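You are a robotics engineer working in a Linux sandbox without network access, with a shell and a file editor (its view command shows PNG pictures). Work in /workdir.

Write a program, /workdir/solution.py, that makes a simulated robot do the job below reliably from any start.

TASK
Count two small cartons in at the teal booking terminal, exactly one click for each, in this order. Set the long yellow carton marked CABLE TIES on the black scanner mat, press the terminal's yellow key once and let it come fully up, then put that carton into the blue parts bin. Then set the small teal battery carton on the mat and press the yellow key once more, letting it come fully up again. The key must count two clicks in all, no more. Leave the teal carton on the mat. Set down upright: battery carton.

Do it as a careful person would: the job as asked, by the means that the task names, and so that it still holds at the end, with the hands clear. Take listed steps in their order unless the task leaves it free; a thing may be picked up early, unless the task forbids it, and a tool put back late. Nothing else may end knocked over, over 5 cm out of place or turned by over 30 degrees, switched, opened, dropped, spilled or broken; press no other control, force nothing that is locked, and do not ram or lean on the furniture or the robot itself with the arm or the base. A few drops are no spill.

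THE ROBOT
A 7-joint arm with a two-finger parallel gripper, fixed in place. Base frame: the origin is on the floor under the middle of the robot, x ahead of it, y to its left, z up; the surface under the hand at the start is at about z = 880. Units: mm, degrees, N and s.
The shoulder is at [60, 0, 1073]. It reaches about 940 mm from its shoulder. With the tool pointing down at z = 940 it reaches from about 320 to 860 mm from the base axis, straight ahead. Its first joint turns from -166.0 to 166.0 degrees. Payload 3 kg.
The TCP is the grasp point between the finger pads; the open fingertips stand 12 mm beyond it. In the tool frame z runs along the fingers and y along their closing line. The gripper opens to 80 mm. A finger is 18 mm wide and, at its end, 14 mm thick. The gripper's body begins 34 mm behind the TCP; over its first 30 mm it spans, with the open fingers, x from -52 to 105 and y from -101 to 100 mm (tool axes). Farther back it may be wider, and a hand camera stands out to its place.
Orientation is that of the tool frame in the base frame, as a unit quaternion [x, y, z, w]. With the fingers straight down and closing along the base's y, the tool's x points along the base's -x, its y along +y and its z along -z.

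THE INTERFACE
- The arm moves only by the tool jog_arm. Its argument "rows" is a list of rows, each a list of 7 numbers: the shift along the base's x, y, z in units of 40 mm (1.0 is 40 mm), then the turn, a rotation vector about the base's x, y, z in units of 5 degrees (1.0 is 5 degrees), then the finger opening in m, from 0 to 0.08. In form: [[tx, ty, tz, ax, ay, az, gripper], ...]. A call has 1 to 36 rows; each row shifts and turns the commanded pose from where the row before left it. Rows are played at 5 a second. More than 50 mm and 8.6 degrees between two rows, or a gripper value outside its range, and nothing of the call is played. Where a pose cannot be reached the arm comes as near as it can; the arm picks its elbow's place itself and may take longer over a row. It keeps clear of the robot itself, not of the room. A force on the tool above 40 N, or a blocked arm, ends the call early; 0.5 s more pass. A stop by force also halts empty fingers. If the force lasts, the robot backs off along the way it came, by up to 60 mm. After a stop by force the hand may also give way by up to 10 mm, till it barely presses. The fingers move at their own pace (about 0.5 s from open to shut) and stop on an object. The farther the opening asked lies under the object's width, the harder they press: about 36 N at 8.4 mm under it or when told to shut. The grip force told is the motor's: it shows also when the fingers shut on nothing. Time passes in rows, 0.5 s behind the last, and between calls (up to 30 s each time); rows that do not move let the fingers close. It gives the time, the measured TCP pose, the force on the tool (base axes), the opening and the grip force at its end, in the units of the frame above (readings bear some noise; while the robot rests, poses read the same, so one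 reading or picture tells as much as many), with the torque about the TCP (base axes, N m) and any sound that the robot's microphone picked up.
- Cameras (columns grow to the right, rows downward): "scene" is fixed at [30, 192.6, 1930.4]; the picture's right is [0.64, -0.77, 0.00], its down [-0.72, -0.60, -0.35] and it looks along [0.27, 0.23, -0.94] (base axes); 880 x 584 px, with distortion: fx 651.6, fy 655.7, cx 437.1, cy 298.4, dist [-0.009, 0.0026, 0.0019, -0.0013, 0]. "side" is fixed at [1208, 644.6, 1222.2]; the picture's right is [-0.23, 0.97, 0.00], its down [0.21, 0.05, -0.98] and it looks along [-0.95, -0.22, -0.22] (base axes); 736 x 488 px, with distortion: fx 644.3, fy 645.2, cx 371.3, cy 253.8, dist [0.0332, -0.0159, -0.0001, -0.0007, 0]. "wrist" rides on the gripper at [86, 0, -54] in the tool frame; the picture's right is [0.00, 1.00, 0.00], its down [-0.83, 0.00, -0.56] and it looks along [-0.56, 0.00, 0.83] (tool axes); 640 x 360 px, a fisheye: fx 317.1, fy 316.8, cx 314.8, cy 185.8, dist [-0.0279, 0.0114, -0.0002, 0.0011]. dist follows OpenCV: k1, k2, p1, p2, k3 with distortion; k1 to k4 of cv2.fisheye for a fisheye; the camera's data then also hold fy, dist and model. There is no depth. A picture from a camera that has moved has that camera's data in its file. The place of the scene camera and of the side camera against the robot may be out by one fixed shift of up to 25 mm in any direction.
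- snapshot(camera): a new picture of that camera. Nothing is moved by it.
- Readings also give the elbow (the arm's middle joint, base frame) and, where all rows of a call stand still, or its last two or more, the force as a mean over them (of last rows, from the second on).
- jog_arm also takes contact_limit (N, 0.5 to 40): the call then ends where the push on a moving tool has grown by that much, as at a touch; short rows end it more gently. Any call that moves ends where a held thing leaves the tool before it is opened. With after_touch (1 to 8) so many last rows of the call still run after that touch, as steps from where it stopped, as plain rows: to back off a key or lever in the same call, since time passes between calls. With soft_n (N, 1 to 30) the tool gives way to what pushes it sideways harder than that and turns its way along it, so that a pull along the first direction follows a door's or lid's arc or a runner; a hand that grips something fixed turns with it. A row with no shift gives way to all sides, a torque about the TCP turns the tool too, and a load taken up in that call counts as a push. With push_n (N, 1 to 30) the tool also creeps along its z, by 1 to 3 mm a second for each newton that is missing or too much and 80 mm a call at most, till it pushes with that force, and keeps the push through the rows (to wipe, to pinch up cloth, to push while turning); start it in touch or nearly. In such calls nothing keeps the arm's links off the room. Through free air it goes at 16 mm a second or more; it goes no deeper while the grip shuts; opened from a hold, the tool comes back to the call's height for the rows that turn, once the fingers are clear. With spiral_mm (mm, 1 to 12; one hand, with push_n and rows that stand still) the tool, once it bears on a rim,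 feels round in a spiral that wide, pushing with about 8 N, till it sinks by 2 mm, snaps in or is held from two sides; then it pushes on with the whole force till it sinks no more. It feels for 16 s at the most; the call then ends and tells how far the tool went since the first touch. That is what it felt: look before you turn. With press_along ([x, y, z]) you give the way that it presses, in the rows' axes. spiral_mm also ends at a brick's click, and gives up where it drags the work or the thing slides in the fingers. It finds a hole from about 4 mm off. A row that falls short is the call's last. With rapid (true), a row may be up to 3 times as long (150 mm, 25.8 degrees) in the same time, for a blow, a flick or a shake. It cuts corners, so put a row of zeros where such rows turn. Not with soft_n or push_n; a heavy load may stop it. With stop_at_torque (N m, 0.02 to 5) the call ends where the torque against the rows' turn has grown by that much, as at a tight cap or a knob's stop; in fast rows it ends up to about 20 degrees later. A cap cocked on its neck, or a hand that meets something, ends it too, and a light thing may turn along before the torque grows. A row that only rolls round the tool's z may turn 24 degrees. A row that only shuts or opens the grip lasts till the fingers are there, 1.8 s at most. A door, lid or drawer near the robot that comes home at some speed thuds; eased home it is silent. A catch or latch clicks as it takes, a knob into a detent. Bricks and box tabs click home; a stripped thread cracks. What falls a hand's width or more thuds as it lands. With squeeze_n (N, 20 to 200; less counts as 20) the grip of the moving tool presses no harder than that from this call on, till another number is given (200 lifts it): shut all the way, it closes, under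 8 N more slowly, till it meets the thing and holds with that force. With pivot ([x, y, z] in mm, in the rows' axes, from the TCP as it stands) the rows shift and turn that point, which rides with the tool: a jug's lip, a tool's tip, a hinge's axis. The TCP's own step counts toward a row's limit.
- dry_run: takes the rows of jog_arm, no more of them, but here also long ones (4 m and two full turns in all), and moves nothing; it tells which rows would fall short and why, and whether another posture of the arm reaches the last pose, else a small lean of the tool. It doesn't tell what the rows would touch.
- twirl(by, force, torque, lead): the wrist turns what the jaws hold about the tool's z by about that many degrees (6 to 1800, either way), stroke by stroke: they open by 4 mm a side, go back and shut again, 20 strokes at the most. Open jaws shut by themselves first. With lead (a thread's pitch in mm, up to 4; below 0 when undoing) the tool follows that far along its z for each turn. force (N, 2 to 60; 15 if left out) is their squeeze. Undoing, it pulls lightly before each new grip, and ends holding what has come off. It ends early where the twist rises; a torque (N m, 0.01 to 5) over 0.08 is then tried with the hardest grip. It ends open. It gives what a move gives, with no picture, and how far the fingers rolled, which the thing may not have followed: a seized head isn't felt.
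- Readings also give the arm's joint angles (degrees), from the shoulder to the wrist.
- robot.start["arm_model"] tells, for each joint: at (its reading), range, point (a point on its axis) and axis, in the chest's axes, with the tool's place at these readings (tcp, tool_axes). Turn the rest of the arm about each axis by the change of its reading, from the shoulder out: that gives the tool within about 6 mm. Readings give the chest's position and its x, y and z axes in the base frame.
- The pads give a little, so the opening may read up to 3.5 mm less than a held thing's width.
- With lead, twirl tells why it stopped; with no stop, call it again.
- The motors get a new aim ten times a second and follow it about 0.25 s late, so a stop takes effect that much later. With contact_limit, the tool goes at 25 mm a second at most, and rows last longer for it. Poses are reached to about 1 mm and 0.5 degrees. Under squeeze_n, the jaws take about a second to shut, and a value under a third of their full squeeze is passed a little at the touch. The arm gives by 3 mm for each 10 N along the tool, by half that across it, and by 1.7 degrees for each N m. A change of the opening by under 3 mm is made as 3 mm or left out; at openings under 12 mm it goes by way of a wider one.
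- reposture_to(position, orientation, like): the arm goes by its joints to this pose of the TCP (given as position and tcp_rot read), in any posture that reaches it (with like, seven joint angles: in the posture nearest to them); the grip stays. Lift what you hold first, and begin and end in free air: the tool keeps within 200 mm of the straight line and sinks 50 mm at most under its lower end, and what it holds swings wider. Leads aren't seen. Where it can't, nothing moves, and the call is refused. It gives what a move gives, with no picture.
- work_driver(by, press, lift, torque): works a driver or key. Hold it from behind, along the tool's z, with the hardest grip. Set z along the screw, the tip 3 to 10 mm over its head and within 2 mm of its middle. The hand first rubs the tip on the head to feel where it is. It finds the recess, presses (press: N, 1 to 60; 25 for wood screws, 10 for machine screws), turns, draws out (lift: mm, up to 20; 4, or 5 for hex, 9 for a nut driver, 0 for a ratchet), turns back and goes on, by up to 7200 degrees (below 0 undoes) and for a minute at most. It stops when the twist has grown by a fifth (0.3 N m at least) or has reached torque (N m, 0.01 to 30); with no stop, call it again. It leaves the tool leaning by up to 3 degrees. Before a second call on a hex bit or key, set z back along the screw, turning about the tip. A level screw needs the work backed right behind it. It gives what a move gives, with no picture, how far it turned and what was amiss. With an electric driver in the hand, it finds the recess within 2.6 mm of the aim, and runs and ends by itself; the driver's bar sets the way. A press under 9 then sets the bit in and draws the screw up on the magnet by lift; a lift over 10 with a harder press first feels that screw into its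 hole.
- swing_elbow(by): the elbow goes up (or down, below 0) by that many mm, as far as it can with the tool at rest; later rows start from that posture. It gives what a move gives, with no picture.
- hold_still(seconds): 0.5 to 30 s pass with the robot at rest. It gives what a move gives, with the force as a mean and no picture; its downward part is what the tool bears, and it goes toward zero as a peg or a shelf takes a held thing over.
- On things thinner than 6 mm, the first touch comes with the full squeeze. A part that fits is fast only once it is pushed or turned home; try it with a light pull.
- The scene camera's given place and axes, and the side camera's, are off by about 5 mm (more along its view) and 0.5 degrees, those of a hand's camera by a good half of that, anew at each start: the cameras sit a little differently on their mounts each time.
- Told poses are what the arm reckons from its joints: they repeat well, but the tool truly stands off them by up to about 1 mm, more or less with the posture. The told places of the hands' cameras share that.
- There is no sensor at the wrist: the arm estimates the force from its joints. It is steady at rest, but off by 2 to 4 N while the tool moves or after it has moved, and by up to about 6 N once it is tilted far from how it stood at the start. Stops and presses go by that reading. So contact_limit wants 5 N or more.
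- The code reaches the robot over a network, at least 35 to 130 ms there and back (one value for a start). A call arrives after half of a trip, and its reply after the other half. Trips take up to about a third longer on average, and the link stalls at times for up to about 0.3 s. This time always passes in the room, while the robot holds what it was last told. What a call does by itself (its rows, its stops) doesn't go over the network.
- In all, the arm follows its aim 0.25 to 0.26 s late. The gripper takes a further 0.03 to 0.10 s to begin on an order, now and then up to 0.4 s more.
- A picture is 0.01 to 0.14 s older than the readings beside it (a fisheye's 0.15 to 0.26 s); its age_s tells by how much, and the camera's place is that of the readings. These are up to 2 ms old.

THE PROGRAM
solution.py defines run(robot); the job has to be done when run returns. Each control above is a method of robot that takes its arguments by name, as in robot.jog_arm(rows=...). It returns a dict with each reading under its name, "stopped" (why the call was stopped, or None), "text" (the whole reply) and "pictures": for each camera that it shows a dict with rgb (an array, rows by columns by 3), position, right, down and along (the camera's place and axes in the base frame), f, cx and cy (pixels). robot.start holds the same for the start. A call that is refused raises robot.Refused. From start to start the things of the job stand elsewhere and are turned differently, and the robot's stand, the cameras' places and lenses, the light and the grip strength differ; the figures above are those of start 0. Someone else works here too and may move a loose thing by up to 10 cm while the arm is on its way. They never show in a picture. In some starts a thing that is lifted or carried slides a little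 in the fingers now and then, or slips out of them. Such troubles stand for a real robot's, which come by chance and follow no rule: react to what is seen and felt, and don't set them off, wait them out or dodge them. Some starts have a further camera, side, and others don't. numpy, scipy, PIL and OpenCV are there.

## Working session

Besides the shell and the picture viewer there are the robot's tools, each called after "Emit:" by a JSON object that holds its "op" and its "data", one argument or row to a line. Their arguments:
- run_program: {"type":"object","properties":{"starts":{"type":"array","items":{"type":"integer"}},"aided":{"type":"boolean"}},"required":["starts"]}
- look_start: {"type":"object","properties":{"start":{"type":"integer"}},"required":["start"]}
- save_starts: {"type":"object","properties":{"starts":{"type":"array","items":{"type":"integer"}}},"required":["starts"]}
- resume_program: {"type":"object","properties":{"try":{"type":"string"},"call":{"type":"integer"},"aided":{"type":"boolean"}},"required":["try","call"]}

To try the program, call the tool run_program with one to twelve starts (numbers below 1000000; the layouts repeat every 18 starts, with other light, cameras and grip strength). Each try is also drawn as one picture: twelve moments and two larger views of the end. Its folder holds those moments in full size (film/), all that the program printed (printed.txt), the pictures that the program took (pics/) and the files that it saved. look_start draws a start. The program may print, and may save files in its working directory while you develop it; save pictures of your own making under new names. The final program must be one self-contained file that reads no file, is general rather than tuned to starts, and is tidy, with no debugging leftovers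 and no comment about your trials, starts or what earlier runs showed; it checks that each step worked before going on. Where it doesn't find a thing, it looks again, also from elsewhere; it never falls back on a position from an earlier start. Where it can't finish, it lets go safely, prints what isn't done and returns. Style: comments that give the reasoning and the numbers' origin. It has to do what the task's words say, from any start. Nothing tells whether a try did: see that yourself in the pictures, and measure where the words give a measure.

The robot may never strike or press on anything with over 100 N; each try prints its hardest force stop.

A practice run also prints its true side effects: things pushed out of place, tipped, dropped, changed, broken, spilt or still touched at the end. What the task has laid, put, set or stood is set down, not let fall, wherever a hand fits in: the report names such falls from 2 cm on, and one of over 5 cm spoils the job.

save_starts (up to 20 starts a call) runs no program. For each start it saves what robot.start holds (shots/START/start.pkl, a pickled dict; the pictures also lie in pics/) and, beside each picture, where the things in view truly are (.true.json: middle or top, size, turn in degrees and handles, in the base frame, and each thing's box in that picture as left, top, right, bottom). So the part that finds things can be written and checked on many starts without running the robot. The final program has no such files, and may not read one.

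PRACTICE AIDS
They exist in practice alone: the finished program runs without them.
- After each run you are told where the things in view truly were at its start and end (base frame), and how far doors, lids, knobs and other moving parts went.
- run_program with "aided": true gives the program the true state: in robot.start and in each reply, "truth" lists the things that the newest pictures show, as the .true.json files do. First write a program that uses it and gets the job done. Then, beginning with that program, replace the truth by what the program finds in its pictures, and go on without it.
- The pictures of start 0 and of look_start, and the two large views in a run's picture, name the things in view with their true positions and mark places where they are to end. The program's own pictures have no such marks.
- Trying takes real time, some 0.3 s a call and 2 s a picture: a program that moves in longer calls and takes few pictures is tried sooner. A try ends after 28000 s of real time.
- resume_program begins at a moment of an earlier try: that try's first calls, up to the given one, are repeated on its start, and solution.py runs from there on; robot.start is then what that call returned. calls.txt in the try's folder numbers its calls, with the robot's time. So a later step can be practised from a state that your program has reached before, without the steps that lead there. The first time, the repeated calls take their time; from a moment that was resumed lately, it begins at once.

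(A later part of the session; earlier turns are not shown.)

```bash
cd /workdir && ls && wc -l src/*.py solution.py && cat src/d_job.py
```

```text
dev
pics
runs
shots
solution.py
src
start0
v
   241 src/a_geom.py
   272 src/b_see.py
   243 src/c_move.py
   608 src/d_job.py
    53 src/z_dev.py
  1417 solution.py
  2834 total


# ---------------------------------------------------------------------------------------------
# Where a carton can be gripped and put
# ---------------------------------------------------------------------------------------------

# A straight approach from `hover` to `pose`, and poses that have to be in reach after it.
Approach = collections.namedtuple("Approach", "hover pose opening onward", defaults=[()])


def grips(model, leans, shifts, depths):
    """(cost, the tool's pose in the carton's frame).  Best is upright, over the middle and deep.
    A shift of 1 is a grip 25 from the end on the camera's side."""
    for lean, shift, depth in itertools.product(leans, np.array(shifts) * (model.size[0] / 2 - 25), depths):
        yield 0.5 * abs(lean) + 0.5 * abs(shift) + 100 / depth, hand_pose((shift, 0, -depth), 0, lean)


def grip_approaches(carton, choices):
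    """(cost, approach) for each (cost, grip, onward poses), from either end of the carton.  The
    fingers open 15 a side for the cameras' errors; in a tight place 9 will do."""
    for (cost, grip, onward), end, play in itertools.product(choices, (0, 180), (15, 9)):
        pose = carton.frame @ Frame(R=turn("z", end)) @ grip
        hover = pose.moved((carton.frame.p[2] + FINGERTIP + 22 - pose.p[2]) * UP)
        yield (cost + 2 * (15 - play) + 0.1 * abs(twist(pose)),
               Approach(hover, pose, min(carton.model.size[1] + 2 * play, WIDEST), [hover, *onward]))


def mat_spots(mat, load):
    """(cost, approach) for putting the load on the mat.  The front half keeps the wrist from
    under the scanner's head, and a camera facing the robot suits the next grip."""
    for x, y, yaw in itertools.product((0, -30, 30, -60, 60), (-50, -65, 0), range(0, 360, 15)):
        pose = mat.frame @ Frame((x, y, load.model.height), turn("z", yaw)) @ load.frame.inverse()
        yield (0.2 * abs(x) + 0.3 * abs(y + 50) + 0.15 * abs(twist(pose)),
               Approach(pose.moved(32 * UP), pose, min(load.model.size[1] + 20, WIDEST)))


def bin_spots(bin_, load):
    """(cost, approach) for putting the load in the bin, lengthwise: only so do the fingers fit
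    beside it, and they open by just 3 a side.  Far from the robot it helps to turn it a little
    and to keep to the near end; if the hand still does not fit, it stops up to 12 short."""
    to_robot = bin_.frame.inverse()(SHOULDER)
    near_end, near_side = np.sign(to_robot[1]), np.sign(to_robot[0])
    facing = np.sign(load.frame.R[0, 0])  # which end of the carton is on the camera's side
    for askew, shift, across, short in itertools.product(
            (0, 7, 14), (0, 10, 20, 30, 40), (0, 2.5), (0, 4, 8, 12)):
        yaw = 90 * near_end * facing - askew * near_end * near_side
        top = BIN_CONTENTS + short + load.model.height
        pose = Frame((0, 0, top), bin_.frame.R @ turn("z", yaw)) @ load.frame.inverse()
        pose.p[:2] = bin_.frame((-across * near_side, shift * near_end, 0))[:2]
        # Hovering, the carton's foot is 10 over the rim.
        hover = pose.moved((bin_.frame.p[2] + 10 + load.model.height - top) * UP)
        yield (0.6 * askew + 0.15 * shift + across + 3 * short,
               Approach(hover, pose, load.model.size[1] + 6))


def lies_within(carton, frame, half_x, half_y):
    return (np.abs(frame.inverse()(carton.corners())[:, :2]) < (half_x, half_y)).all()


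# ---------------------------------------------------------------------------------------------
# The job
# ---------------------------------------------------------------------------------------------

IN_GRIP = (0, 2, 4)  # how a carton can move between the pads: along them, and swinging
SEEN = 0.52  # a score from which a fit is believed: a thing wholly out of view gets 0.4
TRIES = 8
# The key clicks after 1.8 of its 3 mm.  One step more presses it well down, yet not onto its
# stop, off which it can bounce and count again.
KEY_STEP = 0.6
HARDEST_PRESS = 28  # N; no control takes over 25
LABELS = {"ties": "the CABLE TIES carton", "cells": "the battery carton", "mat": "the scanner mat",
          "terminal": "the booking terminal", "bin": "the parts bin"}


class Job:
    def __init__(self, robot):
        self.arm, self.room = Arm(robot), Room()
        self.things = self.room.things
        self.scene_error = Frame()  # corrects the scene camera's told place, in the base frame
        self.mount = Frame()  # corrects the hand camera's, in the tool frame
        self.held = None  # the name of the carton that was last gripped
        self.counted = set()  # the cartons for which the key has clicked
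        self.station = 0.0  # the bearing of the work from the robot

    # -- Moving ---------------------------------------------------------------------------------

    def hand_opening(self):
        return self.arm.width if self.arm.load else max(self.arm.width, self.arm.opening)

    def route(self, goal, then=()):
        """The shortest clear way to the goal from which the arm also reaches `then`, or None."""
        start, opening, load = self.arm.pose, self.hand_opening(), self.arm.load
        at_ends = self.room.clearance([start, goal], opening, load)

        def judge(waypoints):
            poses = sweep(waypoints, stride=12) or [goal]
            if max(map(overreach, poses)) > overreach(start) + 1:
                return np.inf
            # No way can be asked to be clearer than its own ends.
            gap = self.room.clearance(poses, opening, load)
            return 5 * tightness(gap, min(8, at_ends - 1.5), min(22, at_ends))

        for _, waypoints in itertools.islice(ranked(detours(start, goal), judge), 3):
            if self.arm.can_follow(waypoints[1:] + list(then)):
                return waypoints[1:]
        return None

    def choose(self, options, judge, purpose):
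        """The best approach that the arm can get to, and the way to its hover pose."""
        for _, approach in itertools.islice(ranked(options, judge), 15):
            way = self.route(approach.hover, [approach.pose, *approach.onward])
            if way:
                return approach, way
        raise Hindered(f"no clear way {purpose}")

    def judge_approach(self, approach, load=None, least=4, ample=11):
        if overreach(approach.hover) or overreach(approach.pose):
            return np.inf
        gap = self.room.clearance([approach.pose], approach.opening, load, touching_down=True)
        if gap >= least:
            poses = sweep([approach.pose, approach.hover], stride=15) or [approach.pose]
            gap = min(gap, self.room.clearance(poses, approach.opening, load, touching_down=True))
        return tightness(gap, least, ample)

    def turning_cost(self, pose):
        return 0.1 * abs(hand_angles(pose)[0] - hand_angles(self.arm.pose)[0])

    def stand_back(self, swing=0.0):
        """Go where the camera overlooks the bench: 380 from the shoulder, which is well short of
        the scanner, and 320 over the bench."""
        place = SHOULDER + turn("z", self.station + swing) @ (380, 0, BENCH + 320 - SHOULDER[2])
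        goal = hand_pose(place, inward(place), 5)
        if "mat" in self.things:
            way = self.route(goal)
        else:  # with the scanner's place unknown, the hand first draws straight in
            here = self.arm.pose
            pull = max(length((here.p - SHOULDER)[:2]) - 380, 0)
            way = [here.moved(pull * turn("z", inward(here.p))[:, 0]), goal]
        if not way:
            raise Hindered("no clear way back from the bench")
        self.arm.go(*way)

    # -- Looking --------------------------------------------------------------------------------

    def scene_view(self):
        return View(self.arm.picture("scene")).moved(self.scene_error)

    def hand_view(self, at_carton=False):
        """The fingers may hide a part of anything, except of a carton that is between them."""
        pose = self.arm.pose
        view = View(self.arm.picture("wrist")).moved(pose @ self.mount @ pose.inverse())
        return view if at_carton else self.past_hand(view)

    def past_hand(self, view):
        pose, load = self.arm.pose, self.arm.load
        view = view.without([(pose @ frame, solid) for frame, solid in fingers(round(self.arm.width))])
        return view.without([(pose @ load.frame, load.model.shape)], border=8) if load else view

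    def surface(self, place):
        """The height of what a carton would stand on there, the bin aside."""
        mat = self.things.get("mat")
        on_mat = mat and (np.abs(mat.frame.inverse()(place)[:2]) < MAT_HALF).all()
        return BENCH + (MAT_THICKNESS if on_mat else 0)

    def find(self, view, name, around=SHOULDER, radius=1100):
        """The thing as the view shows it within the radius, or None."""
        lookalike = self.things.get(LOOKALIKE.get(name))
        if lookalike:
            view = view.without([(lookalike.frame, lookalike.model.shape)])
        floor = self.surface(around) if name in LOOKALIKE else BENCH
        fits = [search(view, model, floor, around, radius) for model in MODELS[name]]
        # A carton is taken to have fallen over only if that fits clearly better.
        best = max(filter(None, fits), default=None,
                   key=lambda fit: fit.score + 0.08 * (fit.model is MODELS[name][0]))
        if best and name in LOOKALIKE and (rise := self.surface(best.middle()) - floor):
            best = refine(view, Thing(best.model, best.frame.moved(rise * UP)))
        return best if best and best.score > SEEN else None

    def survey(self):
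        """Find everything, and the errors of both cameras by what is fixed: mat and terminal."""
        scene = View(self.arm.picture("scene"))
        rough = {name: self.find(scene, name) for name in ("mat", "terminal")}
        places = [thing.middle() for thing in rough.values() if thing] or [self.arm.pose.p]
        self.station = bearing(np.mean(places, axis=0) - SHOULDER)
        self.mount, found, sightings = Frame(), {}, []
        for swing in (0, 30, -30, 60, -60):
            self.stand_back(swing)
            sightings.append((self.arm.pose, self.hand_view()))
            found = {name: found.get(name) or self.find(sightings[-1][1], name) for name in rough}
            if all(found.values()):
                break
        else:
            raise GiveUp("not found: " + ", ".join(LABELS[name] for name in found if not found[name]))
        self.things.update(found)
        # The mat is square; the scanner's post stands on the side to which the panel rises.
        mat, terminal = found["mat"], found["terminal"]
        quarters = round((bearing(terminal.frame.R[:, 0]) - bearing(mat.frame.R[:, 0])) / 90)
        mat.frame = mat.frame @ Frame(R=turn("z", 90 * quarters))
        # Two more sights of the mat, from either side and from as far as shows all of it.
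        for swing in (55, -55):
            self.go_to_look(mat.frame((0, -50, 0)), inward(mat.frame.p) + swing, 330)
            sightings.append((self.arm.pose, self.hand_view()))
        self.mount = calibrate(sightings, [mat, terminal])
        # The scene camera may be out by 25 and 5 more; a greater difference is a false fit.
        errors = [found[name].frame.p - rough[name].frame.p for name in rough if rough[name]]
        errors = [error for error in errors if length(error) < 50]
        self.scene_error = Frame(np.mean(errors, axis=0) if errors else (0, 0, 0))
        views = [view.moved(pose @ self.mount @ pose.inverse()) for pose, view in sightings[-3:]]
        for name in ("bin", "ties", "cells", "device"):
            for view in [scene.moved(self.scene_error)] + views:
                known, fit = self.things.get(name), self.find(view, name)
                if fit and (not known or fit.score > known.score):
                    self.things[name] = fit
                if fit and fit.score > 0.8:
                    break
        if "bin" not in self.things:
            self.look_around("bin")
        return True

    def glance(self, *names):
        """See in the scene picture whether loose things have been moved.  The arm may hide one,
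        so only a full sight of it elsewhere counts, and by more than that camera can be out."""
        view = self.scene_view()
        for name in filter(self.things.get, names):
            known = self.things[name]
            fit = self.find(view, name, known.middle(), 130)
            if fit and fit.model is known.model and fit.score > 0.75 and length(fit.middle() - known.middle()) > 18:
                self.things[name] = fit

    def go_to_look(self, target, heading, distance):
        """Point the hand camera at the target, from about that heading and that far."""
        options = []
        for swing, lean, farther in itertools.product((0, 25, -25, 60, -60), (0, 12, 24, 36), (0, 35, 70, 120)):
            pose = viewpoint(target, heading + swing, lean, distance + farther)
            options.append((0.3 * abs(swing) + 0.5 * lean + 0.2 * farther, Approach(pose, pose, 0)))

        def judge(look):
            if overreach(look.pose):
                return np.inf
            return tightness(self.room.clearance([look.pose], self.hand_opening(), self.arm.load), 12, 25)

        self.arm.go(*self.choose(options, judge, "to look from")[1])

    def look_around(self, name):
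        """Seek a thing that is not where it was: from here, then from further places."""
        last = self.things.get(name)
        for swing in (None, 0, 30, -30, 60, -60):
            if swing is not None:
                self.stand_back(swing)
            for view in (self.hand_view(), self.scene_view()):
                fit = last and self.find(view, name, last.middle(), 160) or self.find(view, name)
                if fit:
                    self.things[name] = fit
                    return
        raise GiveUp(f"{LABELS[name]} is not to be found")

    def inspect(self, name, heading=None, distance=180):
        """Measure a thing from close by.  From 180 a whole carton fills a third of the picture."""
        for _ in range(4):
            if name in self.things:
                target = self.things[name].frame.p
                self.go_to_look(target, inward(target) if heading is None else heading, distance)
                fit = self.find(self.hand_view(), name, target, 130)
                if fit:
                    self.things[name] = fit
                    if length(fit.frame.p - target) < 35:  # else it was seen askance or in part
                        return fit
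                    continue
            self.look_around(name)
        raise Hindered(f"{LABELS[name]} cannot be made out")

    def confirm(self, name, view):
        """Check that a thing still stands where it was measured; give its place in this view."""
        known = self.things[name]
< truncated lines 291-318 >
...12:
            raise Hindered("the parts bin is not where it was")

    # -- Picking and putting --------------------------------------------------------------------

    def best_bin_spot(self, load):
        return cheapest(bin_spots(self.things["bin"], load), lambda spot: self.judge_bin_spot(spot, load))

    def judge_bin_spot(self, spot, load):
        return self.judge_approach(spot, load, least=1, ample=5)

    def bin_grips(self, model):
        """The best few (cost, grip, onward poses) with which the carton can go into the bin.  Only
        the fingers' thin ends fit in there, so they are shallow; a far bin also calls for a lean."""
        best_spot = functools.lru_cache(None)(lambda grip: self.best_bin_spot(Thing(model, grip.inverse())))
        options = grips(model, range(0, 41, 5), (0, 0.5, 1), (5, 3))
        best = list(itertools.islice(ranked(options, lambda grip: best_spot(grip)[0]), 4))
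        return [(cost - best[0][0], grip, best_spot(grip)[1][:2]) for cost, grip in best]

    def plan_grip(self, name, for_bin):
        """The best grip on the carton as it stands.  If none of those for the bin can be had, a
        plain one serves to set the carton on the mat more handily.  At 16 deep the pads lie
        wholly on the card."""
        carton = self.things[name]
        plain = grips(carton.model, range(-30, 31, 10), (0, 0.5, -0.5, 1, -1), (16, 10, 5))
        choices = [(200 + cost, grip, ()) for cost, grip in plain]
        if for_bin:
            choices += self.bin_grips(carton.model)
        options = [(cost + self.turning_cost(approach.pose), approach)
                   for cost, approach in grip_approaches(carton, choices)]
        return self.choose(options, self.judge_approach, f"to grip {LABELS[name]}")

    def pick(self, name, for_bin):
        arm = self.arm
        arm.set_fingers(WIDEST)
        if name not in self.things:
            self.look_around(name)
        lengthwise = [self.things[name].frame @ hand_pose((0, 0, 0), end) for end in (0, 180)]
        handier = min(lengthwise, key=lambda pose: abs(twist(pose) + 15))
        self.inspect(name, hand_angles(handier)[0])
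        approach, way = self.plan_grip(name, for_bin)
        arm.opening = approach.opening
        arm.go(*way)
        carton = self.confirm(name, self.hand_view())
        # From this near the place is better known; the correction is within the fingers' play.
        correction = carton.frame @ self.things[name].frame.inverse()
        approach = approach._replace(hover=correction @ approach.hover, pose=correction @ approach.pose)
        self.things[name] = carton
        try:
            if arm.feel(approach.pose):
                raise Hindered(f"the fingers touched something beside {LABELS[name]}")
            arm.set_fingers(0)
            if abs(arm.width - carton.model.size[1]) > 5:
                raise Hindered(f"the fingers closed to {arm.width:.0f} mm on {LABELS[name]}")
        except Hindered:
            arm.set_fingers(approach.opening)
            arm.go(approach.hover)
            raise
        self.take_over(name)
        arm.go(arm.pose.moved(32 * UP))

    def take_over(self, name):
        """Note how the gripped carton sits in the hand.  The fingers have squared and centred it
        and it still stands, so only its place along the pads is left for the picture to tell."""
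        carton, pose = self.things.pop(name), self.arm.pose
        seen = pose.inverse() @ carton.frame
        across = np.array([0, np.sign(seen.R[1, 1]), 0])
        up = unit(seen.R[:, 2] * (1, 0, 1))
        grip = Frame(seen.p * (1, 0, 1), np.column_stack([np.cross(across, up), across, up]))
        fit = refine(self.hand_view(at_carton=True), Thing(carton.model, pose @ grip), (0,), 12)
        if fit.score > SEEN:
            grip = pose.inverse() @ fit.frame
        self.held, self.arm.load = name, Thing(carton.model, grip)

    def plan_put(self, in_bin):
        load = self.arm.load
        if in_bin:
            return self.choose(bin_spots(self.things["bin"], load),
                               lambda spot: self.judge_bin_spot(spot, load), "into the bin")
        next_grips = self.bin_grips(load.model) if self.held == "ties" else None

        def judge(spot):
            """There has to be room to rise after letting go, and for the carton's next grip."""
            cost = self.judge_approach(spot._replace(hover=spot.pose.moved(50 * UP)), load, 8, 22)
            if next_grips and cost < np.inf:
                carton = Thing(load.model, spot.pose @ load.frame)
                cost += min(cheapest(grip_approaches(carton, next_grips), self.judge_approach)[0], 100)
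            return cost

        return self.choose(mat_spots(self.things["mat"], load), judge, "onto the mat")

    def put(self, in_bin):
        arm = self.arm
        self.glance("ties", "cells", "bin")
        spot, way = self.plan_put(in_bin)
        arm.go(*way)
        view = self.hand_view(at_carton=True)
        changed = self.check_load(view)
        if in_bin:
            self.check_bin(self.past_hand(view))
        if changed or in_bin:
            spot, way = self.plan_put(in_bin)
            arm.go(*way)
        self.lower(spot.pose, past=3 if in_bin else 6)
        if arm.pose.p[2] - spot.pose.p[2] > 12:
            arm.go(spot.hover)
            self.check_load(self.hand_view(at_carton=True))
            raise Hindered("the carton met something on its way down")
        self.let_go(spot.opening, spot.hover.p[2])

    def lower(self, pose, past):
        """Lower the load till it rests, at most `past` beyond the pose.  A stop short of it
        is tried once more, for it may have come from the wandering force reading."""
        deepest = pose.moved(-past * UP)
        if self.arm.feel(deepest, gently=past + 8) and self.arm.pose.p[2] > pose.p[2] + 2:
            self.arm.feel(deepest, gently=past + 8)

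    def let_go(self, opening, height):
        """Open, and rise straight till the fingertips are 20 over the carton."""
        arm = self.arm
        carton = self.things[self.held] = Thing(arm.load.model, arm.pose @ arm.load.frame)
        arm.set_fingers(opening)
        height = max(height, carton.corners()[:, 2].max() + FINGERTIP + 20)
        arm.go(arm.pose.moved((height - arm.pose.p[2]) * UP))

    def after_slip(self):
        """Open and rise, clear of a carton that may stand between the fingers or under them."""
        arm = self.arm
        model = MODELS[self.held][0]
        place = np.append(arm.pose.p[:2], self.surface(arm.pose.p) + model.height)
        arm.set_fingers(model.size[1] + 6)
        rise = max(place[2] + FINGERTIP + 35 - arm.pose.p[2], 0)
        if rise:
            arm.feel(arm.pose.moved(rise * UP))
        self.things[self.held] = Thing(model, Frame(place, arm.pose.R @ DOWNWARD))

    def on_mat(self, name):
        """Whether the carton, as last seen, is wholly on the mat, and upright if it has to be."""
        carton = self.things[name]
        return (lies_within(carton, self.things["mat"].frame, MAT_HALF - 10, MAT_HALF - 10)
                and (name == "ties" or carton.model is CELLS[0]))

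    def in_bin(self):
        """Look into the bin along its length, and tell whether the long carton lies in it."""
        self.things.pop("ties", None)
        bin_ = self.things["bin"].frame
        near_end = np.sign(bin_.inverse()(SHOULDER)[1]) * bin_.R[:, 1]
        self.go_to_look(bin_.p, bearing(near_end), 240)
        view = self.hand_view()
        fits = [search(view, model, floor, bin_.p, 70) for model in TIES[:2] for floor in (BIN_CONTENTS, bin_.p[2])]
        best = max(filter(None, fits), key=lambda fit: fit.score, default=None)
        if best and best.score > 0.4:
            self.things["ties"] = best
            return best.middle()[2] < bin_.p[2] and lies_within(best, bin_, 62, 88)
        return False

    def bring_to_mat(self, name):
        """One try at setting the carton on the mat; tell whether it is seen to stand there."""
        if not self.arm.load:
            self.pick(name, for_bin=False)
        self.put(in_bin=False)
        self.inspect(name)
        return self.on_mat(name)

    def bring_to_bin(self):
        """One try at setting the long carton in the bin; tell whether it is seen to lie there.
        Each try begins with an empty hand, for a held carton hides much of the bin."""
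        if self.arm.load:
            self.bring_to_mat("ties")
        self.inspect("bin", distance=240)
        carton = self.things.get("ties")
        if not carton or length((carton.frame.p - self.things["bin"].frame.p)[:2]) < 100:
            if self.in_bin():  # it has slipped in
                return True
        self.pick("ties", for_bin=True)
        self.put(in_bin=True)
        return self.in_bin()

    # -- The key --------------------------------------------------------------------------------

    def plan_press(self):
        """Shut fingertips on the key's cap, along its travel; leaning outward if it is far."""
        panel = self.things["terminal"].frame @ PANEL
        outward = turn("z", inward(panel.p))[:, 1]
        options = []
        for swing, lean in itertools.product((0, 20, -20, 40, -40), (0, 6, 12, 18, 24)):
            axes = Rotation.from_rotvec(lean * outward, degrees=True).as_matrix()
            pose = Frame(panel.p, axes @ panel.R @ turn("z", swing - 90) @ DOWNWARD).backed(FINGERTIP)
            options.append((0.3 * abs(swing) + lean, Approach(pose.moved(65 * panel.R[:, 2]), pose, 0)))

        def judge(press):
            if overreach(press.pose.moved(-10 * panel.R[:, 2])):
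                return np.inf
            return self.judge_approach(press._replace(pose=press.pose.moved(14 * panel.R[:, 2])), least=3, ample=6)

        return self.choose(options, judge, "to the key")

    def measure_key(self, view):
        """Correct the terminal's place by its outline, then by the middle of the key's own cap."""
        terminal = refine(view, self.things["terminal"], slack=14)
        panel = terminal.frame @ PANEL
        grid = np.array([(x, y, 0.0) for x in range(-30, 31) for y in range(-30, 31)])
        cap = grid[sample(view.mask("key"), view.project(panel(grid))) > 0.5]
        if terminal.score < 0.45 or not 350 < len(cap) < 1000:  # the cap is 26 x 24
            raise Hindered("the yellow key cannot be made out")
        self.things["terminal"] = Thing(TERMINAL, terminal.frame.moved(panel.R @ cap.mean(axis=0)))

    def press_key(self, name):
        """Press the key in steps, listening after each.  Steps that go one way only cannot make it
        count twice, and the push stays at what the key needs."""
        arm = self.arm
        hover, (press, _) = arm.pose, self.plan_press()
        out = self.things["terminal"].frame.R @ PANEL.R[:, 2]
        arm.go(press.pose.moved(5 * out))  # the cap's height is known to better than that
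        idle = arm.force @ out
        # The way is twice those 5, the key's 3, and 9 that the arm gives under the hardest push.
        for _ in range(int((2 * 5 + 3 + 9) / KEY_STEP)):
            clicked = "click" in str(arm.push(-KEY_STEP * out).get("heard"))
            if clicked:
                self.counted.add(name)
                arm.push(-KEY_STEP * out)
            if clicked or arm.force @ out - idle > HARDEST_PRESS:
                break
        arm.go(arm.pose.moved(25 * out), hover)

    def book(self, name):
        """One try at counting the carton in; tell whether the key has clicked for it."""
        if name not in self.counted:
            if (self.arm.load or not self.on_mat(name)) and not self.bring_to_mat(name):
                return False
            self.arm.set_fingers(0)
            self.arm.go(*self.plan_press()[1])
            self.glance(name)  # from here the arm hides little of the mat
            if self.on_mat(name):
                self.measure_key(self.hand_view())
                self.press_key(name)
        return name in self.counted

    # -- All in order ---------------------------------------------------------------------------

    def finish(self):
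        """Take the hand clear, and see from there that the battery carton still stands right."""
        if not self.arm.load:
            self.stand_back()
            fit = self.find(self.hand_view(), "cells", self.things["cells"].middle(), 130)
            self.things["cells"] = fit or self.things["cells"]
            if fit and self.on_mat("cells"):
                return True
            self.inspect("cells")
            if self.on_mat("cells"):
                self.stand_back()
                return True
        self.bring_to_mat("cells")
        return False

    def steps(self):
        return [("find the things", self.survey),
                ("set the CABLE TIES carton on the mat", lambda: self.bring_to_mat("ties")),
                ("count the CABLE TIES carton in", lambda: self.book("ties")),
                ("put the CABLE TIES carton into the bin", self.bring_to_bin),
                ("set the battery carton on the mat", lambda: self.bring_to_mat("cells")),
                ("count the battery carton in", lambda: self.book("cells")),
                ("take the hand clear", self.finish)]

    def persist(self, task, step):
        """Try a step till it tells that it has worked."""
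        slipped = False
        for _ in range(TRIES):
            try:
                if slipped:
                    slipped = False
                    self.after_slip()
                if step():
                    return
                print(f"Still to do: {task}.")
            except Slipped:
                print(f"The fingers have lost {LABELS[self.held]}.")
                slipped = True
            except Hindered as trouble:
                print(f"Hindered: {trouble}.")
        raise GiveUp(f"{TRIES} tries have failed")

    def withdraw(self):
        """Set down whatever is held, on the mat or else straight below, and take the hand clear."""
        def set_down_here():
            drop = self.arm.pose(self.arm.load.corners())[:, 2].min() - BENCH
            self.lower(self.arm.pose.moved(-drop * UP), past=6)
            self.let_go(min(self.arm.width + 20, WIDEST), self.arm.pose.p[2])

        for loaded, move in ((True, lambda: self.put(in_bin=False)), (True, set_down_here),
                             (False, self.stand_back)):
            with contextlib.suppress(Hindered, Slipped, self.arm.robot.Refused):
                if loaded == bool(self.arm.load):
                    move()


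def run(robot):
    job = Job(robot)
    steps = job.steps()
    for number, (task, step) in enumerate(steps):
        try:
            job.persist(task, step)
        except (GiveUp, robot.Refused) as trouble:
            job.withdraw()
            print(f"Given up: {trouble}.  Not done: {'; '.join(task for task, _ in steps[number:])}.")
            return
    print("Both cartons are counted in.")
```

```bash
cd /workdir && sed -n 283,325p src/d_job.py
```

```text
        than the fit's noise.  It swings about the pads, so by more than one fit would follow."""
        load, pose = self.arm.load, self.arm.pose
        fits = [refine(view, Thing(load.model, pose @ Frame(R=turn("y", swing)) @ load.frame), IN_GRIP, 12)
                for swing in (0, 15, -15, 30, -30)]
        fit = max(fits, key=lambda other: other.score + 0.05 * (other is fits[0]))
        seen = pose.inverse() @ fit.frame
        slid = fit.score > SEEN and seen.gap_to(load.frame) > 3
        if slid:
            load.frame = seen
        return slid

    def check_bin(self, view):
        """Correct the bin's place from just above it.  Where the load hides too much of it, the
        place measured before stands, unless the bin shows elsewhere."""
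        known = self.things["bin"]
        fit = refine(view, known)
        if fit.score < SEEN:
            fit = self.find(view, "bin", known.middle(), 130) or known
        self.things["bin"] = fit
        if length(fit.frame.p - known.frame.p) > 12:
            raise Hindered("the parts bin is not where it was")

    # -- Picking and putting --------------------------------------------------------------------

    def best_bin_spot(self, load):
        return cheapest(bin_spots(self.things["bin"], load), lambda spot: self.judge_bin_spot(spot, load))

    def judge_bin_spot(self, spot, load):
        return self.judge_approach(spot, load, least=1, ample=5)

    def bin_grips(self, model):
        """The best few (cost, grip, onward poses) with which the carton can go into the bin.  Only
        the fingers' thin ends fit in there, so they are shallow; a far bin also calls for a lean."""
        best_spot = functools.lru_cache(None)(lambda grip: self.best_bin_spot(Thing(model, grip.inverse())))
        options = grips(model, range(0, 41, 5), (0, 0.5, 1), (5, 3))
        best = list(itertools.islice(ranked(options, lambda grip: best_spot(grip)[0]), 4))
        return [(cost - best[0][0], grip, best_spot(grip)[1][:2]) for cost, grip in best]

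    def plan_grip(self, name, for_bin):
        """The best grip on the carton as it stands.  If none of those for the bin can be had, a
        plain one serves to set the carton on the mat more handily.  At 16 deep the pads lie
        wholly on the card."""
        carton = self.things[name]
```

```bash
cd /workdir && cat src/a_geom.py src/c_move.py
```

```text
"""Count two cartons in at the booking terminal, with one click of its key for each.

Every thing of the job has a measured solid model.  Its place is found by laying the model's
outline on the colour edges of a picture: roughly with the scene camera, and exactly with the
hand camera just before the hand acts on it.  Hand poses and routes are picked from candidates
that the arm can reach and that keep hand, wrist and load clear of those models.  Whatever ends
in a touch is done slowly and under a contact limit.

Units are mm, degrees and N; places are in the base frame unless a comment names another.
"""

import collections
import contextlib
import copy
import functools
import heapq
import itertools

import cv2
import numpy as np
from scipy import ndimage
from scipy.spatial.transform import Rotation


class GiveUp(Exception):
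    """The job cannot go on; the text says why."""


class Hindered(Exception):
    """A step did not go as planned, and may be tried again after a new look."""


class Slipped(Exception):
    """The carton has left the fingers."""


# ---------------------------------------------------------------------------------------------
# Geometry
# ---------------------------------------------------------------------------------------------

UP = np.array([0.0, 0.0, 1.0])
DOWNWARD = np.diag([1.0, -1.0, -1.0])  # tool axes with the fingers down and the camera along +x


def turn(axis, degrees):
    return Rotation.from_euler(axis, degrees, degrees=True).as_matrix()


def length(vector):
    return float(np.linalg.norm(vector))


def unit(vector):
    return vector / max(length(vector), 1e-9)


def bearing(vector):
    return float(np.degrees(np.arctan2(vector[1], vector[0])))


def ring(radius, count=8):
    angles = np.arange(count) * 2 * np.pi / count
    return radius * np.stack([np.cos(angles), np.sin(angles), np.zeros(count)], axis=1)


class Frame:
    """A rigid pose: origin p and axes R.  Calling it maps its own points into the parent."""

    def __init__(self, p=(0, 0, 0), R=np.eye(3)):
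        self.p, self.R = np.array(p, float), np.array(R, float)

    def __call__(self, points):
        return np.asarray(points, float) @ self.R.T + self.p

    def __matmul__(self, other):
        return Frame(self(other.p), self.R @ other.R)

    def inverse(self):
        return Frame(-self.p @ self.R, self.R.T)

    def moved(self, shift):
        return Frame(self.p + shift, self.R)

    def backed(self, distance):
        """The pose drawn back along its own z, the way the fingers point."""
        return self.moved(-distance * self.R[:, 2])

    def turn_to(self, other):
        """The rotation vector, in degrees about the base axes, from this pose to the other."""
        return Rotation.from_matrix(other.R @ self.R.T).as_rotvec(degrees=True)

    def gap_to(self, other):
        """How far two poses differ; a degree counts as 1 mm, its arc at a carton's end."""
        return max(length(other.p - self.p), length(self.turn_to(other)))


class Prism:
    """A convex solid: an anticlockwise profile in (y, z), drawn out along x."""

    def __init__(self, x_range, profile):
        profile = np.array(profile, float)
        count = len(profile)
        near, far = (np.column_stack([np.full(count, float(x)), profile]) for x in x_range)
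        sides = np.roll(profile, -1, axis=0) - profile
        self.corners = np.vstack([near, far])
        self.normals = np.array([unit(np.array([0, dz, -dy])) for dy, dz in sides]
                                + [(-1, 0, 0), (1, 0, 0)])
        self.offsets = (self.corners @ self.normals.T).max(axis=0)
        self.edges = []  # both ends of each edge, and the two faces that meet in it
        for i in range(count):
            j = (i + 1) % count
            self.edges += [(near[i], near[j], i, count), (far[i], far[j], i, count + 1),
                           (near[j], far[j], i, j)]
        # At 6 mm spacing a 3 mm bin wall cannot pass between two points unnoticed.
        self.wire = np.vstack([np.linspace(a, b, int(length(b - a) / 6) + 2)
                               for a, b, _, _ in self.edges])

    def distance(self, points):
        """Distance of the points from the solid, negative inside it."""
        over = points @ self.normals.T - self.offsets
        return np.linalg.norm(np.maximum(over, 0), axis=-1) + np.minimum(over.max(axis=-1), 0)

    def edge_samples(self, spacing):
        """Evenly spread points on the edges, with each one's direction and two faces."""
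        points, directions, faces = [], [], []
        for a, b, first, second in self.edges:
            count = int(round(length(b - a) / spacing))
            points += [a + (b - a) * (k + 0.5) / count for k in range(count)]
            directions += [unit(b - a)] * count
            faces += [(first, second)] * count
        return np.array(points), np.array(directions), np.array(faces)


def block(x_range, y_range, z_range):
    (y0, y1), (z0, z1) = y_range, z_range
    return Prism(x_range, [(y0, z0), (y1, z0), (y1, z1), (y0, z1)])


def patch(x_half, y_half):
    """A grid of points on a level rectangle round the origin."""
    return np.array([(x, y, 0.0) for x in np.linspace(-x_half, x_half, 7)
                     for y in np.linspace(-y_half, y_half, 4)])


# ---------------------------------------------------------------------------------------------
# The things.  Their sizes are measured on the equipment; their places never are assumed.
# ---------------------------------------------------------------------------------------------

BENCH = 880.0  # the working surface, as the robot's description gives it
MAT_HALF, MAT_THICKNESS = 150.0, 4.0


class Model:
    """What a thing looks like and what room it takes.  The origin is on its top.

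    shape, colour: the solid whose outline shows in that colour against `ground`.
    cues: (colour, radius) rings round the origin, a quick test of where it may stand at all.
    face: (colour, points) on its top, which tell it from a mere outline.
    step, yaws: the grid of the search.  solids: what the arm has to keep clear of.
    trust: for points on the shape's edges, how surely the colour ends there (0 to 1).
    """

    def __init__(self, shape, colour, cues, face, step, yaws, solids=None, ground=None,
                 trust=lambda points: 1.0):
        self.shape, self.colour, self.cues, self.face = shape, colour, cues, face
        self.step, self.yaws, self.ground, self.trust = step, yaws, ground, trust
        self.solids = solids or [shape]
        self.size = np.ptp(shape.corners, axis=0)
        self.height = -shape.corners[:, 2].min()
        girth = self.size[0] + self.size[1]
        self.sparse, self.dense = shape.edge_samples(girth / 9), shape.edge_samples(girth / 50)


class Thing:
    """A model at a place.  `score` (0 to 1) tells how well a picture bore that out."""

    def __init__(self, model, frame, score=0.0):
        self.model, self.frame, self.score = model, frame, score

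    def corners(self):
        return self.frame(self.model.shape.corners)

    def middle(self):
        return self.corners().mean(axis=0)


def carton_model(colour, long, wide, high):
    """The lower half of a carton bears labels and lies in shadow, so its edges count for less."""
    shape = block((-long / 2, long / 2), (-wide / 2, wide / 2), (-high, 0))
    return Model(shape, colour, [(colour, wide / 2 - 5)], (colour, patch(long / 2 - 6, wide / 2 - 5)),
                 step=5, yaws=range(0, 180, 10),
                 trust=lambda points: np.where(points[:, 2] > -0.45 * high, 1, 0.2))


# The scanner's head (70 x 75, 395 to 440 over the mat's middle) hangs on a boom from a post
# behind the mat; all three are taken a little larger here.  The mat's y points to the post.
MAT = Model(
    block((-MAT_HALF, MAT_HALF), (-MAT_HALF, MAT_HALF), (-MAT_THICKNESS, 0)), "black",
    [("black", 60), ("black", 115)], ("black", patch(130, 130)), step=12, yaws=range(0, 90, 5),
    solids=[block((-38, 38), (-45, 50), (386, 450)), block((-15, 15), (50, 200), (380, 450)),
            block((-32, 32), (152, 212), (-MAT_THICKNESS, 450))],
    ground="wood")

# The terminal is a desk of 260 x 160 whose panel rises from 40 to 100 toward +y.  Its origin is
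# the middle of the key's cap; the second solid covers dial and power switch, the third the key.
PANEL_SLOPE = 20.5
PANEL = Frame(R=turn("x", PANEL_SLOPE))  # z stands out of the panel, against the key's travel
DESK = Prism((-220, 40), [(-38, -62), (122, -62), (122, 38), (-38, -22)])
TERMINAL = Model(
    DESK, "teal", [("key", 4), ("black", 26)],
    ("black", PANEL(patch(110, 35) + (-90, 12, -7))), step=6, yaws=range(0, 360, 3),
    solids=[DESK, block((-210, -75), (-20, 32), (-62, 32)),
            Prism((-18, 18), [(-14, -62), (14, -62), (14, 6), (-14, -5)])])

# The bin is 110 x 160 x 80 with walls of 3; toward +y its sides slope down to a low front.  The
# two boxes of fuses in it leave no room beside them, so a carton comes to rest on their tops.
BIN_PROFILE = [(-80, -80), (80, -80), (80, -40), (42, 0), (-80, 0)]
BIN = Model(
    Prism((-55, 55), BIN_PROFILE), "blue", [("blue", 58)],
    ("blue", np.vstack([patch(50, 75)[:4], patch(50, 75)[-4:]])),
    step=8, yaws=range(0, 360, 8),
    # The bin is open: no edge runs across it where the slope begins.
    trust=lambda points: 1.0 - np.isclose(points[:, 1:], BIN_PROFILE[3]).all(axis=1),
    # From above its ends look alike, so the arm takes all four walls to be of full height.
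    solids=[block(x, y, (-80, 0)) for x, y in (((-55, -52), (-80, 80)), ((52, 55), (-80, 80)),
                                               ((-55, 55), (-80, -77)), ((-55, 55), (77, 80)))])
BIN_CONTENTS = BENCH + 33  # a floor of 3 and boxes of 30

# Each carton as it should stand, then as it may lie after a fall: on its side, on its end.
TIES = [carton_model("yellow", *size) for size in ((110, 50, 40), (110, 40, 50), (50, 40, 110))]
CELLS = [carton_model("teal", *size) for size in ((75, 32, 54), (75, 54, 32), (54, 32, 75))]

# A green box with a black top lies near the cartons.  It is no part of the job, only in the way.
DEVICE = Model(block((-40, 40), (-60, 60), (-50, 0)), "green", [("green", 42)], ("black", patch(30, 50)),
               step=8, yaws=range(0, 180, 10))

MODELS = {"mat": [MAT], "terminal": [TERMINAL], "bin": [BIN], "ties": TIES, "cells": CELLS,
          "device": [DEVICE]}
# The bin holds a yellow box and the terminal is teal: their pixels say nothing about a carton.
LOOKALIKE = {"ties": "bin", "cells": "terminal"}



# ---------------------------------------------------------------------------------------------
# The arm's body, its reach, and the room it moves in
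# ---------------------------------------------------------------------------------------------

# From the robot's description and its arm model.  The last two axes cross 207 behind the TCP,
# and the wrist's middle lies 88 beside that point.
SHOULDER = np.array([60.0, 0.0, 1073.0])
UPPER_ARM, FOREARM, HAND, WRIST_OFFSET = 326.6, 392.8, 207.0, 88.0
# From shoulder to wrist: the elbow 4 degrees from its stop, and 15 short of the arm being straight.
SHORTEST_SPAN, LONGEST_SPAN = 238.0, UPPER_ARM + FOREARM - 6
EYE, GAZE = np.array([86.0, 0.0, -54.0]), np.array([-0.56, 0.0, 0.83])  # hand camera, tool frame
WIDEST, FINGERTIP = 80.0, 12.0
CLUTTER = 20.0  # pens and paper may lie anywhere on the bench, and are no higher than this

# In the tool frame: the gripper's body, the box on its back, and the camera with its stalk.
HAND_BODY = np.vstack(
    [block((-18, 18), (-102, 102), (-105, -34)).wire, block((-52, -18), (-16, 16), (-84, -44)).wire,
     Frame(R=turn("z", -90))(Prism((-13, 13), [(98, -49), (74, -66), (30, -93), (87, -84), (111, -68)]).wire)])


@functools.lru_cache(maxsize=None)
def fingers(opening):
    """Both fingers as solids: a pad 15 thick, and a shank that widens to 27 toward the hand."""
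    gap = opening / 2
    pad = block((-9, 9), (gap, gap + 15), (-6, FINGERTIP))
    shank = Prism((-9, 9), [(gap, -34), (gap + 27, -34), (gap + 27, -22), (gap + 15, -6), (gap, -6)])
    return [(Frame(R=turn("z", side)), solid) for side in (0, 180) for solid in (pad, shank)]


def hand_pose(place, heading, lean=0.0, roll=0.0):
    """The fingers down and the camera toward `heading`; `lean` points them away from the camera."""
    axes = Rotation.from_euler("ZYX", (heading, lean, roll), degrees=True).as_matrix()
    return Frame(place, axes @ DOWNWARD)


def inward(place):
    """The heading from a place to the robot.  A camera on that side looks out over the bench."""
    return bearing(place - SHOULDER) + 180


def hand_angles(pose):
    """Heading, lean and roll.  The heading is counted round the way that the last joint can turn:
    its range (-209 to 119) has its middle 45 degrees from the camera facing inward."""
    heading, lean, roll = Rotation.from_matrix(pose.R @ DOWNWARD).as_euler("ZYX", degrees=True)
    middle = inward(pose.p) + 45
    return np.array([middle + (heading - middle + 180) % 360 - 180, lean, roll])


def twist(pose):
    """About what the last joint reads in this pose."""
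    return inward(pose.p) - hand_angles(pose)[0]


def wrist_middle(pose):
    along = pose.R[:, 2]
    back = SHOULDER - pose.p
    return pose.p - HAND * along + WRIST_OFFSET * unit(back - (back @ along) * along)


def overreach(pose):
    """By how much the pose is out of the arm's span, or nearer than 25 degrees to a stop of the
    last joint; 0 if it is in reach."""
    span, last_joint = length(wrist_middle(pose) - SHOULDER), twist(pose)
    return max(0, span - LONGEST_SPAN, SHORTEST_SPAN - span, last_joint - 94, -184 - last_joint)


def arm_spheres(pose):
    """Middles and radii of balls that cover wrist and forearm, the elbow being up."""
    wrist = wrist_middle(pose)
    span, way = length(wrist - SHOULDER), unit(wrist - SHOULDER)
    along = min((span ** 2 + UPPER_ARM ** 2 - FOREARM ** 2) / (2 * span), UPPER_ARM)
    elbow = SHOULDER + along * way + np.sqrt(UPPER_ARM ** 2 - along ** 2) * unit(UP - way[2] * way)
    last_links = pose([(0, 0, -130), (0, 0, -180), (0, 0, -232), (0, 72, -135), (0, -72, -135)])
    return (np.vstack([last_links, np.linspace(wrist, elbow, 7)]),
            np.array([52, 55, 62, 32, 32] + [90] * 7))


def viewpoint(target, heading, lean, distance):
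    """The hand pose from which the camera looks straight at the target from that far."""
    pose = hand_pose(target, heading, lean)
    return pose.moved(-pose.R @ (EYE + distance * GAZE))


def sweep(waypoints, stride=25.0, degrees=7.0):
    """The poses, one a row, along straight lines through the waypoints, without the first."""
    poses = []
    for start, end in zip(waypoints, waypoints[1:]):
        first, last = hand_angles(start), hand_angles(end)
        count = int(np.ceil(max(length(end.p - start.p) / stride, length(last - first) / degrees) - 1e-3))
        poses += [hand_pose(start.p + share * (end.p - start.p), *(first + share * (last - first)))
                  for share in np.linspace(0, 1, count + 1)[1:]]
    return poses


def detours(start, goal):
    """Ways from start to goal as (length, waypoints): straight, raised, drawn in to the robot."""
    low = min(start.p[2], goal.p[2])
    heights = [low + rise for rise in (0, 15, 30, 50, 80, 130)] + [max(start.p[2], goal.p[2])]
    for height, first_pull, last_pull in itertools.product(heights, (0, 100, 220), (0, 100, 220)):
        corners = [pose.moved(max(height - pose.p[2], 0) * UP + pull * turn("z", inward(pose.p))[:, 0])
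                   for pose, pull in ((start, first_pull), (goal, last_pull))]
        waypoints = [start] + corners + [goal]
        yield sum(length(b.p - a.p) for a, b in zip(waypoints, waypoints[1:])), waypoints


def ranked(options, judge):
    """The (cost, option) pairs, cheapest first.  `judge` is slow, so it is asked only as an
    option comes up; it adds to the cost, or rules the option out with infinity."""
    heap = [(cost, number, False, option) for number, (cost, option) in enumerate(options)]
    heapq.heapify(heap)
    while heap:
        cost, number, judged, option = heapq.heappop(heap)
        if judged:
            yield cost, option
        elif (extra := judge(option)) < np.inf:
            heapq.heappush(heap, (cost + extra, number, True, option))


def cheapest(options, judge):
    return next(ranked(options, judge), (np.inf, None))


def tightness(gap, least, ample):
    """The cost of a clearance: none if it is ample, 20 at the least allowed, infinite below."""
    return np.inf if gap < least else 20 * max(ample - gap, 0) / (ample - least)


class Room:
    """The things as last seen, by name."""

    def __init__(self):
        self.things = {}

    def solids(self):
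        for thing in self.things.values():
            for solid in thing.model.solids:
                yield thing.frame, solid

    def clearance(self, poses, opening, load=None, touching_down=False):
        """The least gap, up to 40, between the room and the hand, arm and load in these poses.

        `load` is the held carton in the tool frame.  Only in touching down, slowly and under a
        contact limit, may anything come lower than the clutter on the bench.
        """
        tips = np.vstack([frame(solid.wire) for frame, solid in fingers(round(opening))])
        carried = load.frame(load.model.shape.wire) if load else np.empty((0, 3))
        body, tips, carried = (np.vstack([pose(part) for pose in poses])
                               for part in (HAND_BODY, tips, carried))
        middles, radii = (np.concatenate(part) for part in zip(*map(arm_spheres, poses)))
        points = np.vstack([body, tips, carried])
        if touching_down:
            gap = min(40, tips[:, 2].min() - BENCH, body[:, 2].min() - BENCH - MAT_THICKNESS)
        else:
            gap = min(40, points[:, 2].min() - BENCH - CLUTTER)
        low, high = points.min(axis=0), points.max(axis=0)
        for frame, solid in self.solids():
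            corners, local = frame(solid.corners), frame.inverse()
            gap = min(gap, (solid.distance(local(middles)) - radii).min())
            if max((corners.min(axis=0) - high).max(), (low - corners.max(axis=0)).max()) < gap:
                gap = min(gap, solid.distance(local(points)).min())
        return gap


# ---------------------------------------------------------------------------------------------
# Driving the arm
# ---------------------------------------------------------------------------------------------

MOST_ROWS = 36
SQUEEZE = 20  # N, the gentlest grip there is: these are light cartons
TOUCH = 7  # N, just over the 2 to 4 N by which the force reading wanders in a move


class Arm:
    """The robot's calls in terms of poses and millimetres."""

    def __init__(self, robot):
        self.robot = robot
        self.opening = WIDEST  # as asked; `width` is as measured
        self.load = None  # the carton in the fingers, as a Thing in the tool frame
        self.read(robot.start)

    def read(self, reply):
        self.pose = Frame(reply["position"], Rotation.from_quat(reply["tcp_rot"]).as_matrix())
        self.width, self.force = reply["opening"], np.array(reply["wrist_force"], float)

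    def picture(self, camera):
        return self.robot.snapshot(camera=camera)["pictures"][camera]

    def rows(self, poses):
        return [[*((b.p - a.p) / 40).tolist(), *(a.turn_to(b) / 5).tolist(), self.opening / 1000]
                for a, b in zip([self.pose] + poses, poses)]

    def can_follow(self, waypoints):
        """Ask the robot itself, which knows its joints and its own body, in few and long rows."""
        poses = sweep([self.pose] + waypoints, stride=120, degrees=40)
        try:
            return not poses or "would fall short" not in self.robot.dry_run(rows=self.rows(poses))["text"]
        except self.robot.Refused:
            return False

    def jog(self, poses, **limits):
        reply = self.robot.jog_arm(rows=self.rows(poses), **limits)
        self.read(reply)
        # Fingers that are 6 mm closer than the carton is wide hold nothing; the pads give by 3.5.
        if self.load and ("left the tool" in reply["text"] or self.width < self.load.model.size[1] - 6):
            self.load = None
            raise Slipped("the carton left the fingers")
        return reply

    def push(self, shift):
        """Shift the arm's aim, which in a push lies ahead of the tool."""
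        return self.jog([self.pose.moved(shift)])

    def go(self, *waypoints):
        """Move through free air, at 125 mm/s at most.  A last row at rest lets the arm settle, for
        a picture may be a quarter of a second old."""
        poses = sweep([self.pose, *waypoints]) + [waypoints[-1]]
        for first in range(0, len(poses), MOST_ROWS):
            reply = self.jog(poses[first:first + MOST_ROWS])
            if reply["stopped"]:
                raise Hindered(reply["stopped"])
        if self.pose.gap_to(waypoints[-1]) > 6:
            raise Hindered("the arm fell short of its aim")

    def feel(self, goal, gently=0.0):
        """Move straight to the goal unless something is touched first; tell whether it was.

        A stop takes a quarter of a second, in which the push grows by 3.3 N a millimetre.  So the
        last `gently` mm, where a touch is meant to come, go in rows of 1.25 mm (6 mm/s).
        """
        way = goal.p - self.pose.p
        near = goal.moved(-unit(way) * min(gently, length(way)))
        poses = sweep([self.pose, near], stride=15) + sweep([near, goal], stride=1.25) or [goal]
        return any(self.jog(poses[first:first + MOST_ROWS], contact_limit=TOUCH)["stopped"]
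                   for first in range(0, len(poses), MOST_ROWS))

    def set_fingers(self, opening):
        self.load = None
        if opening != self.opening:
            self.opening = opening
            self.jog([self.pose], squeeze_n=SQUEEZE)
```

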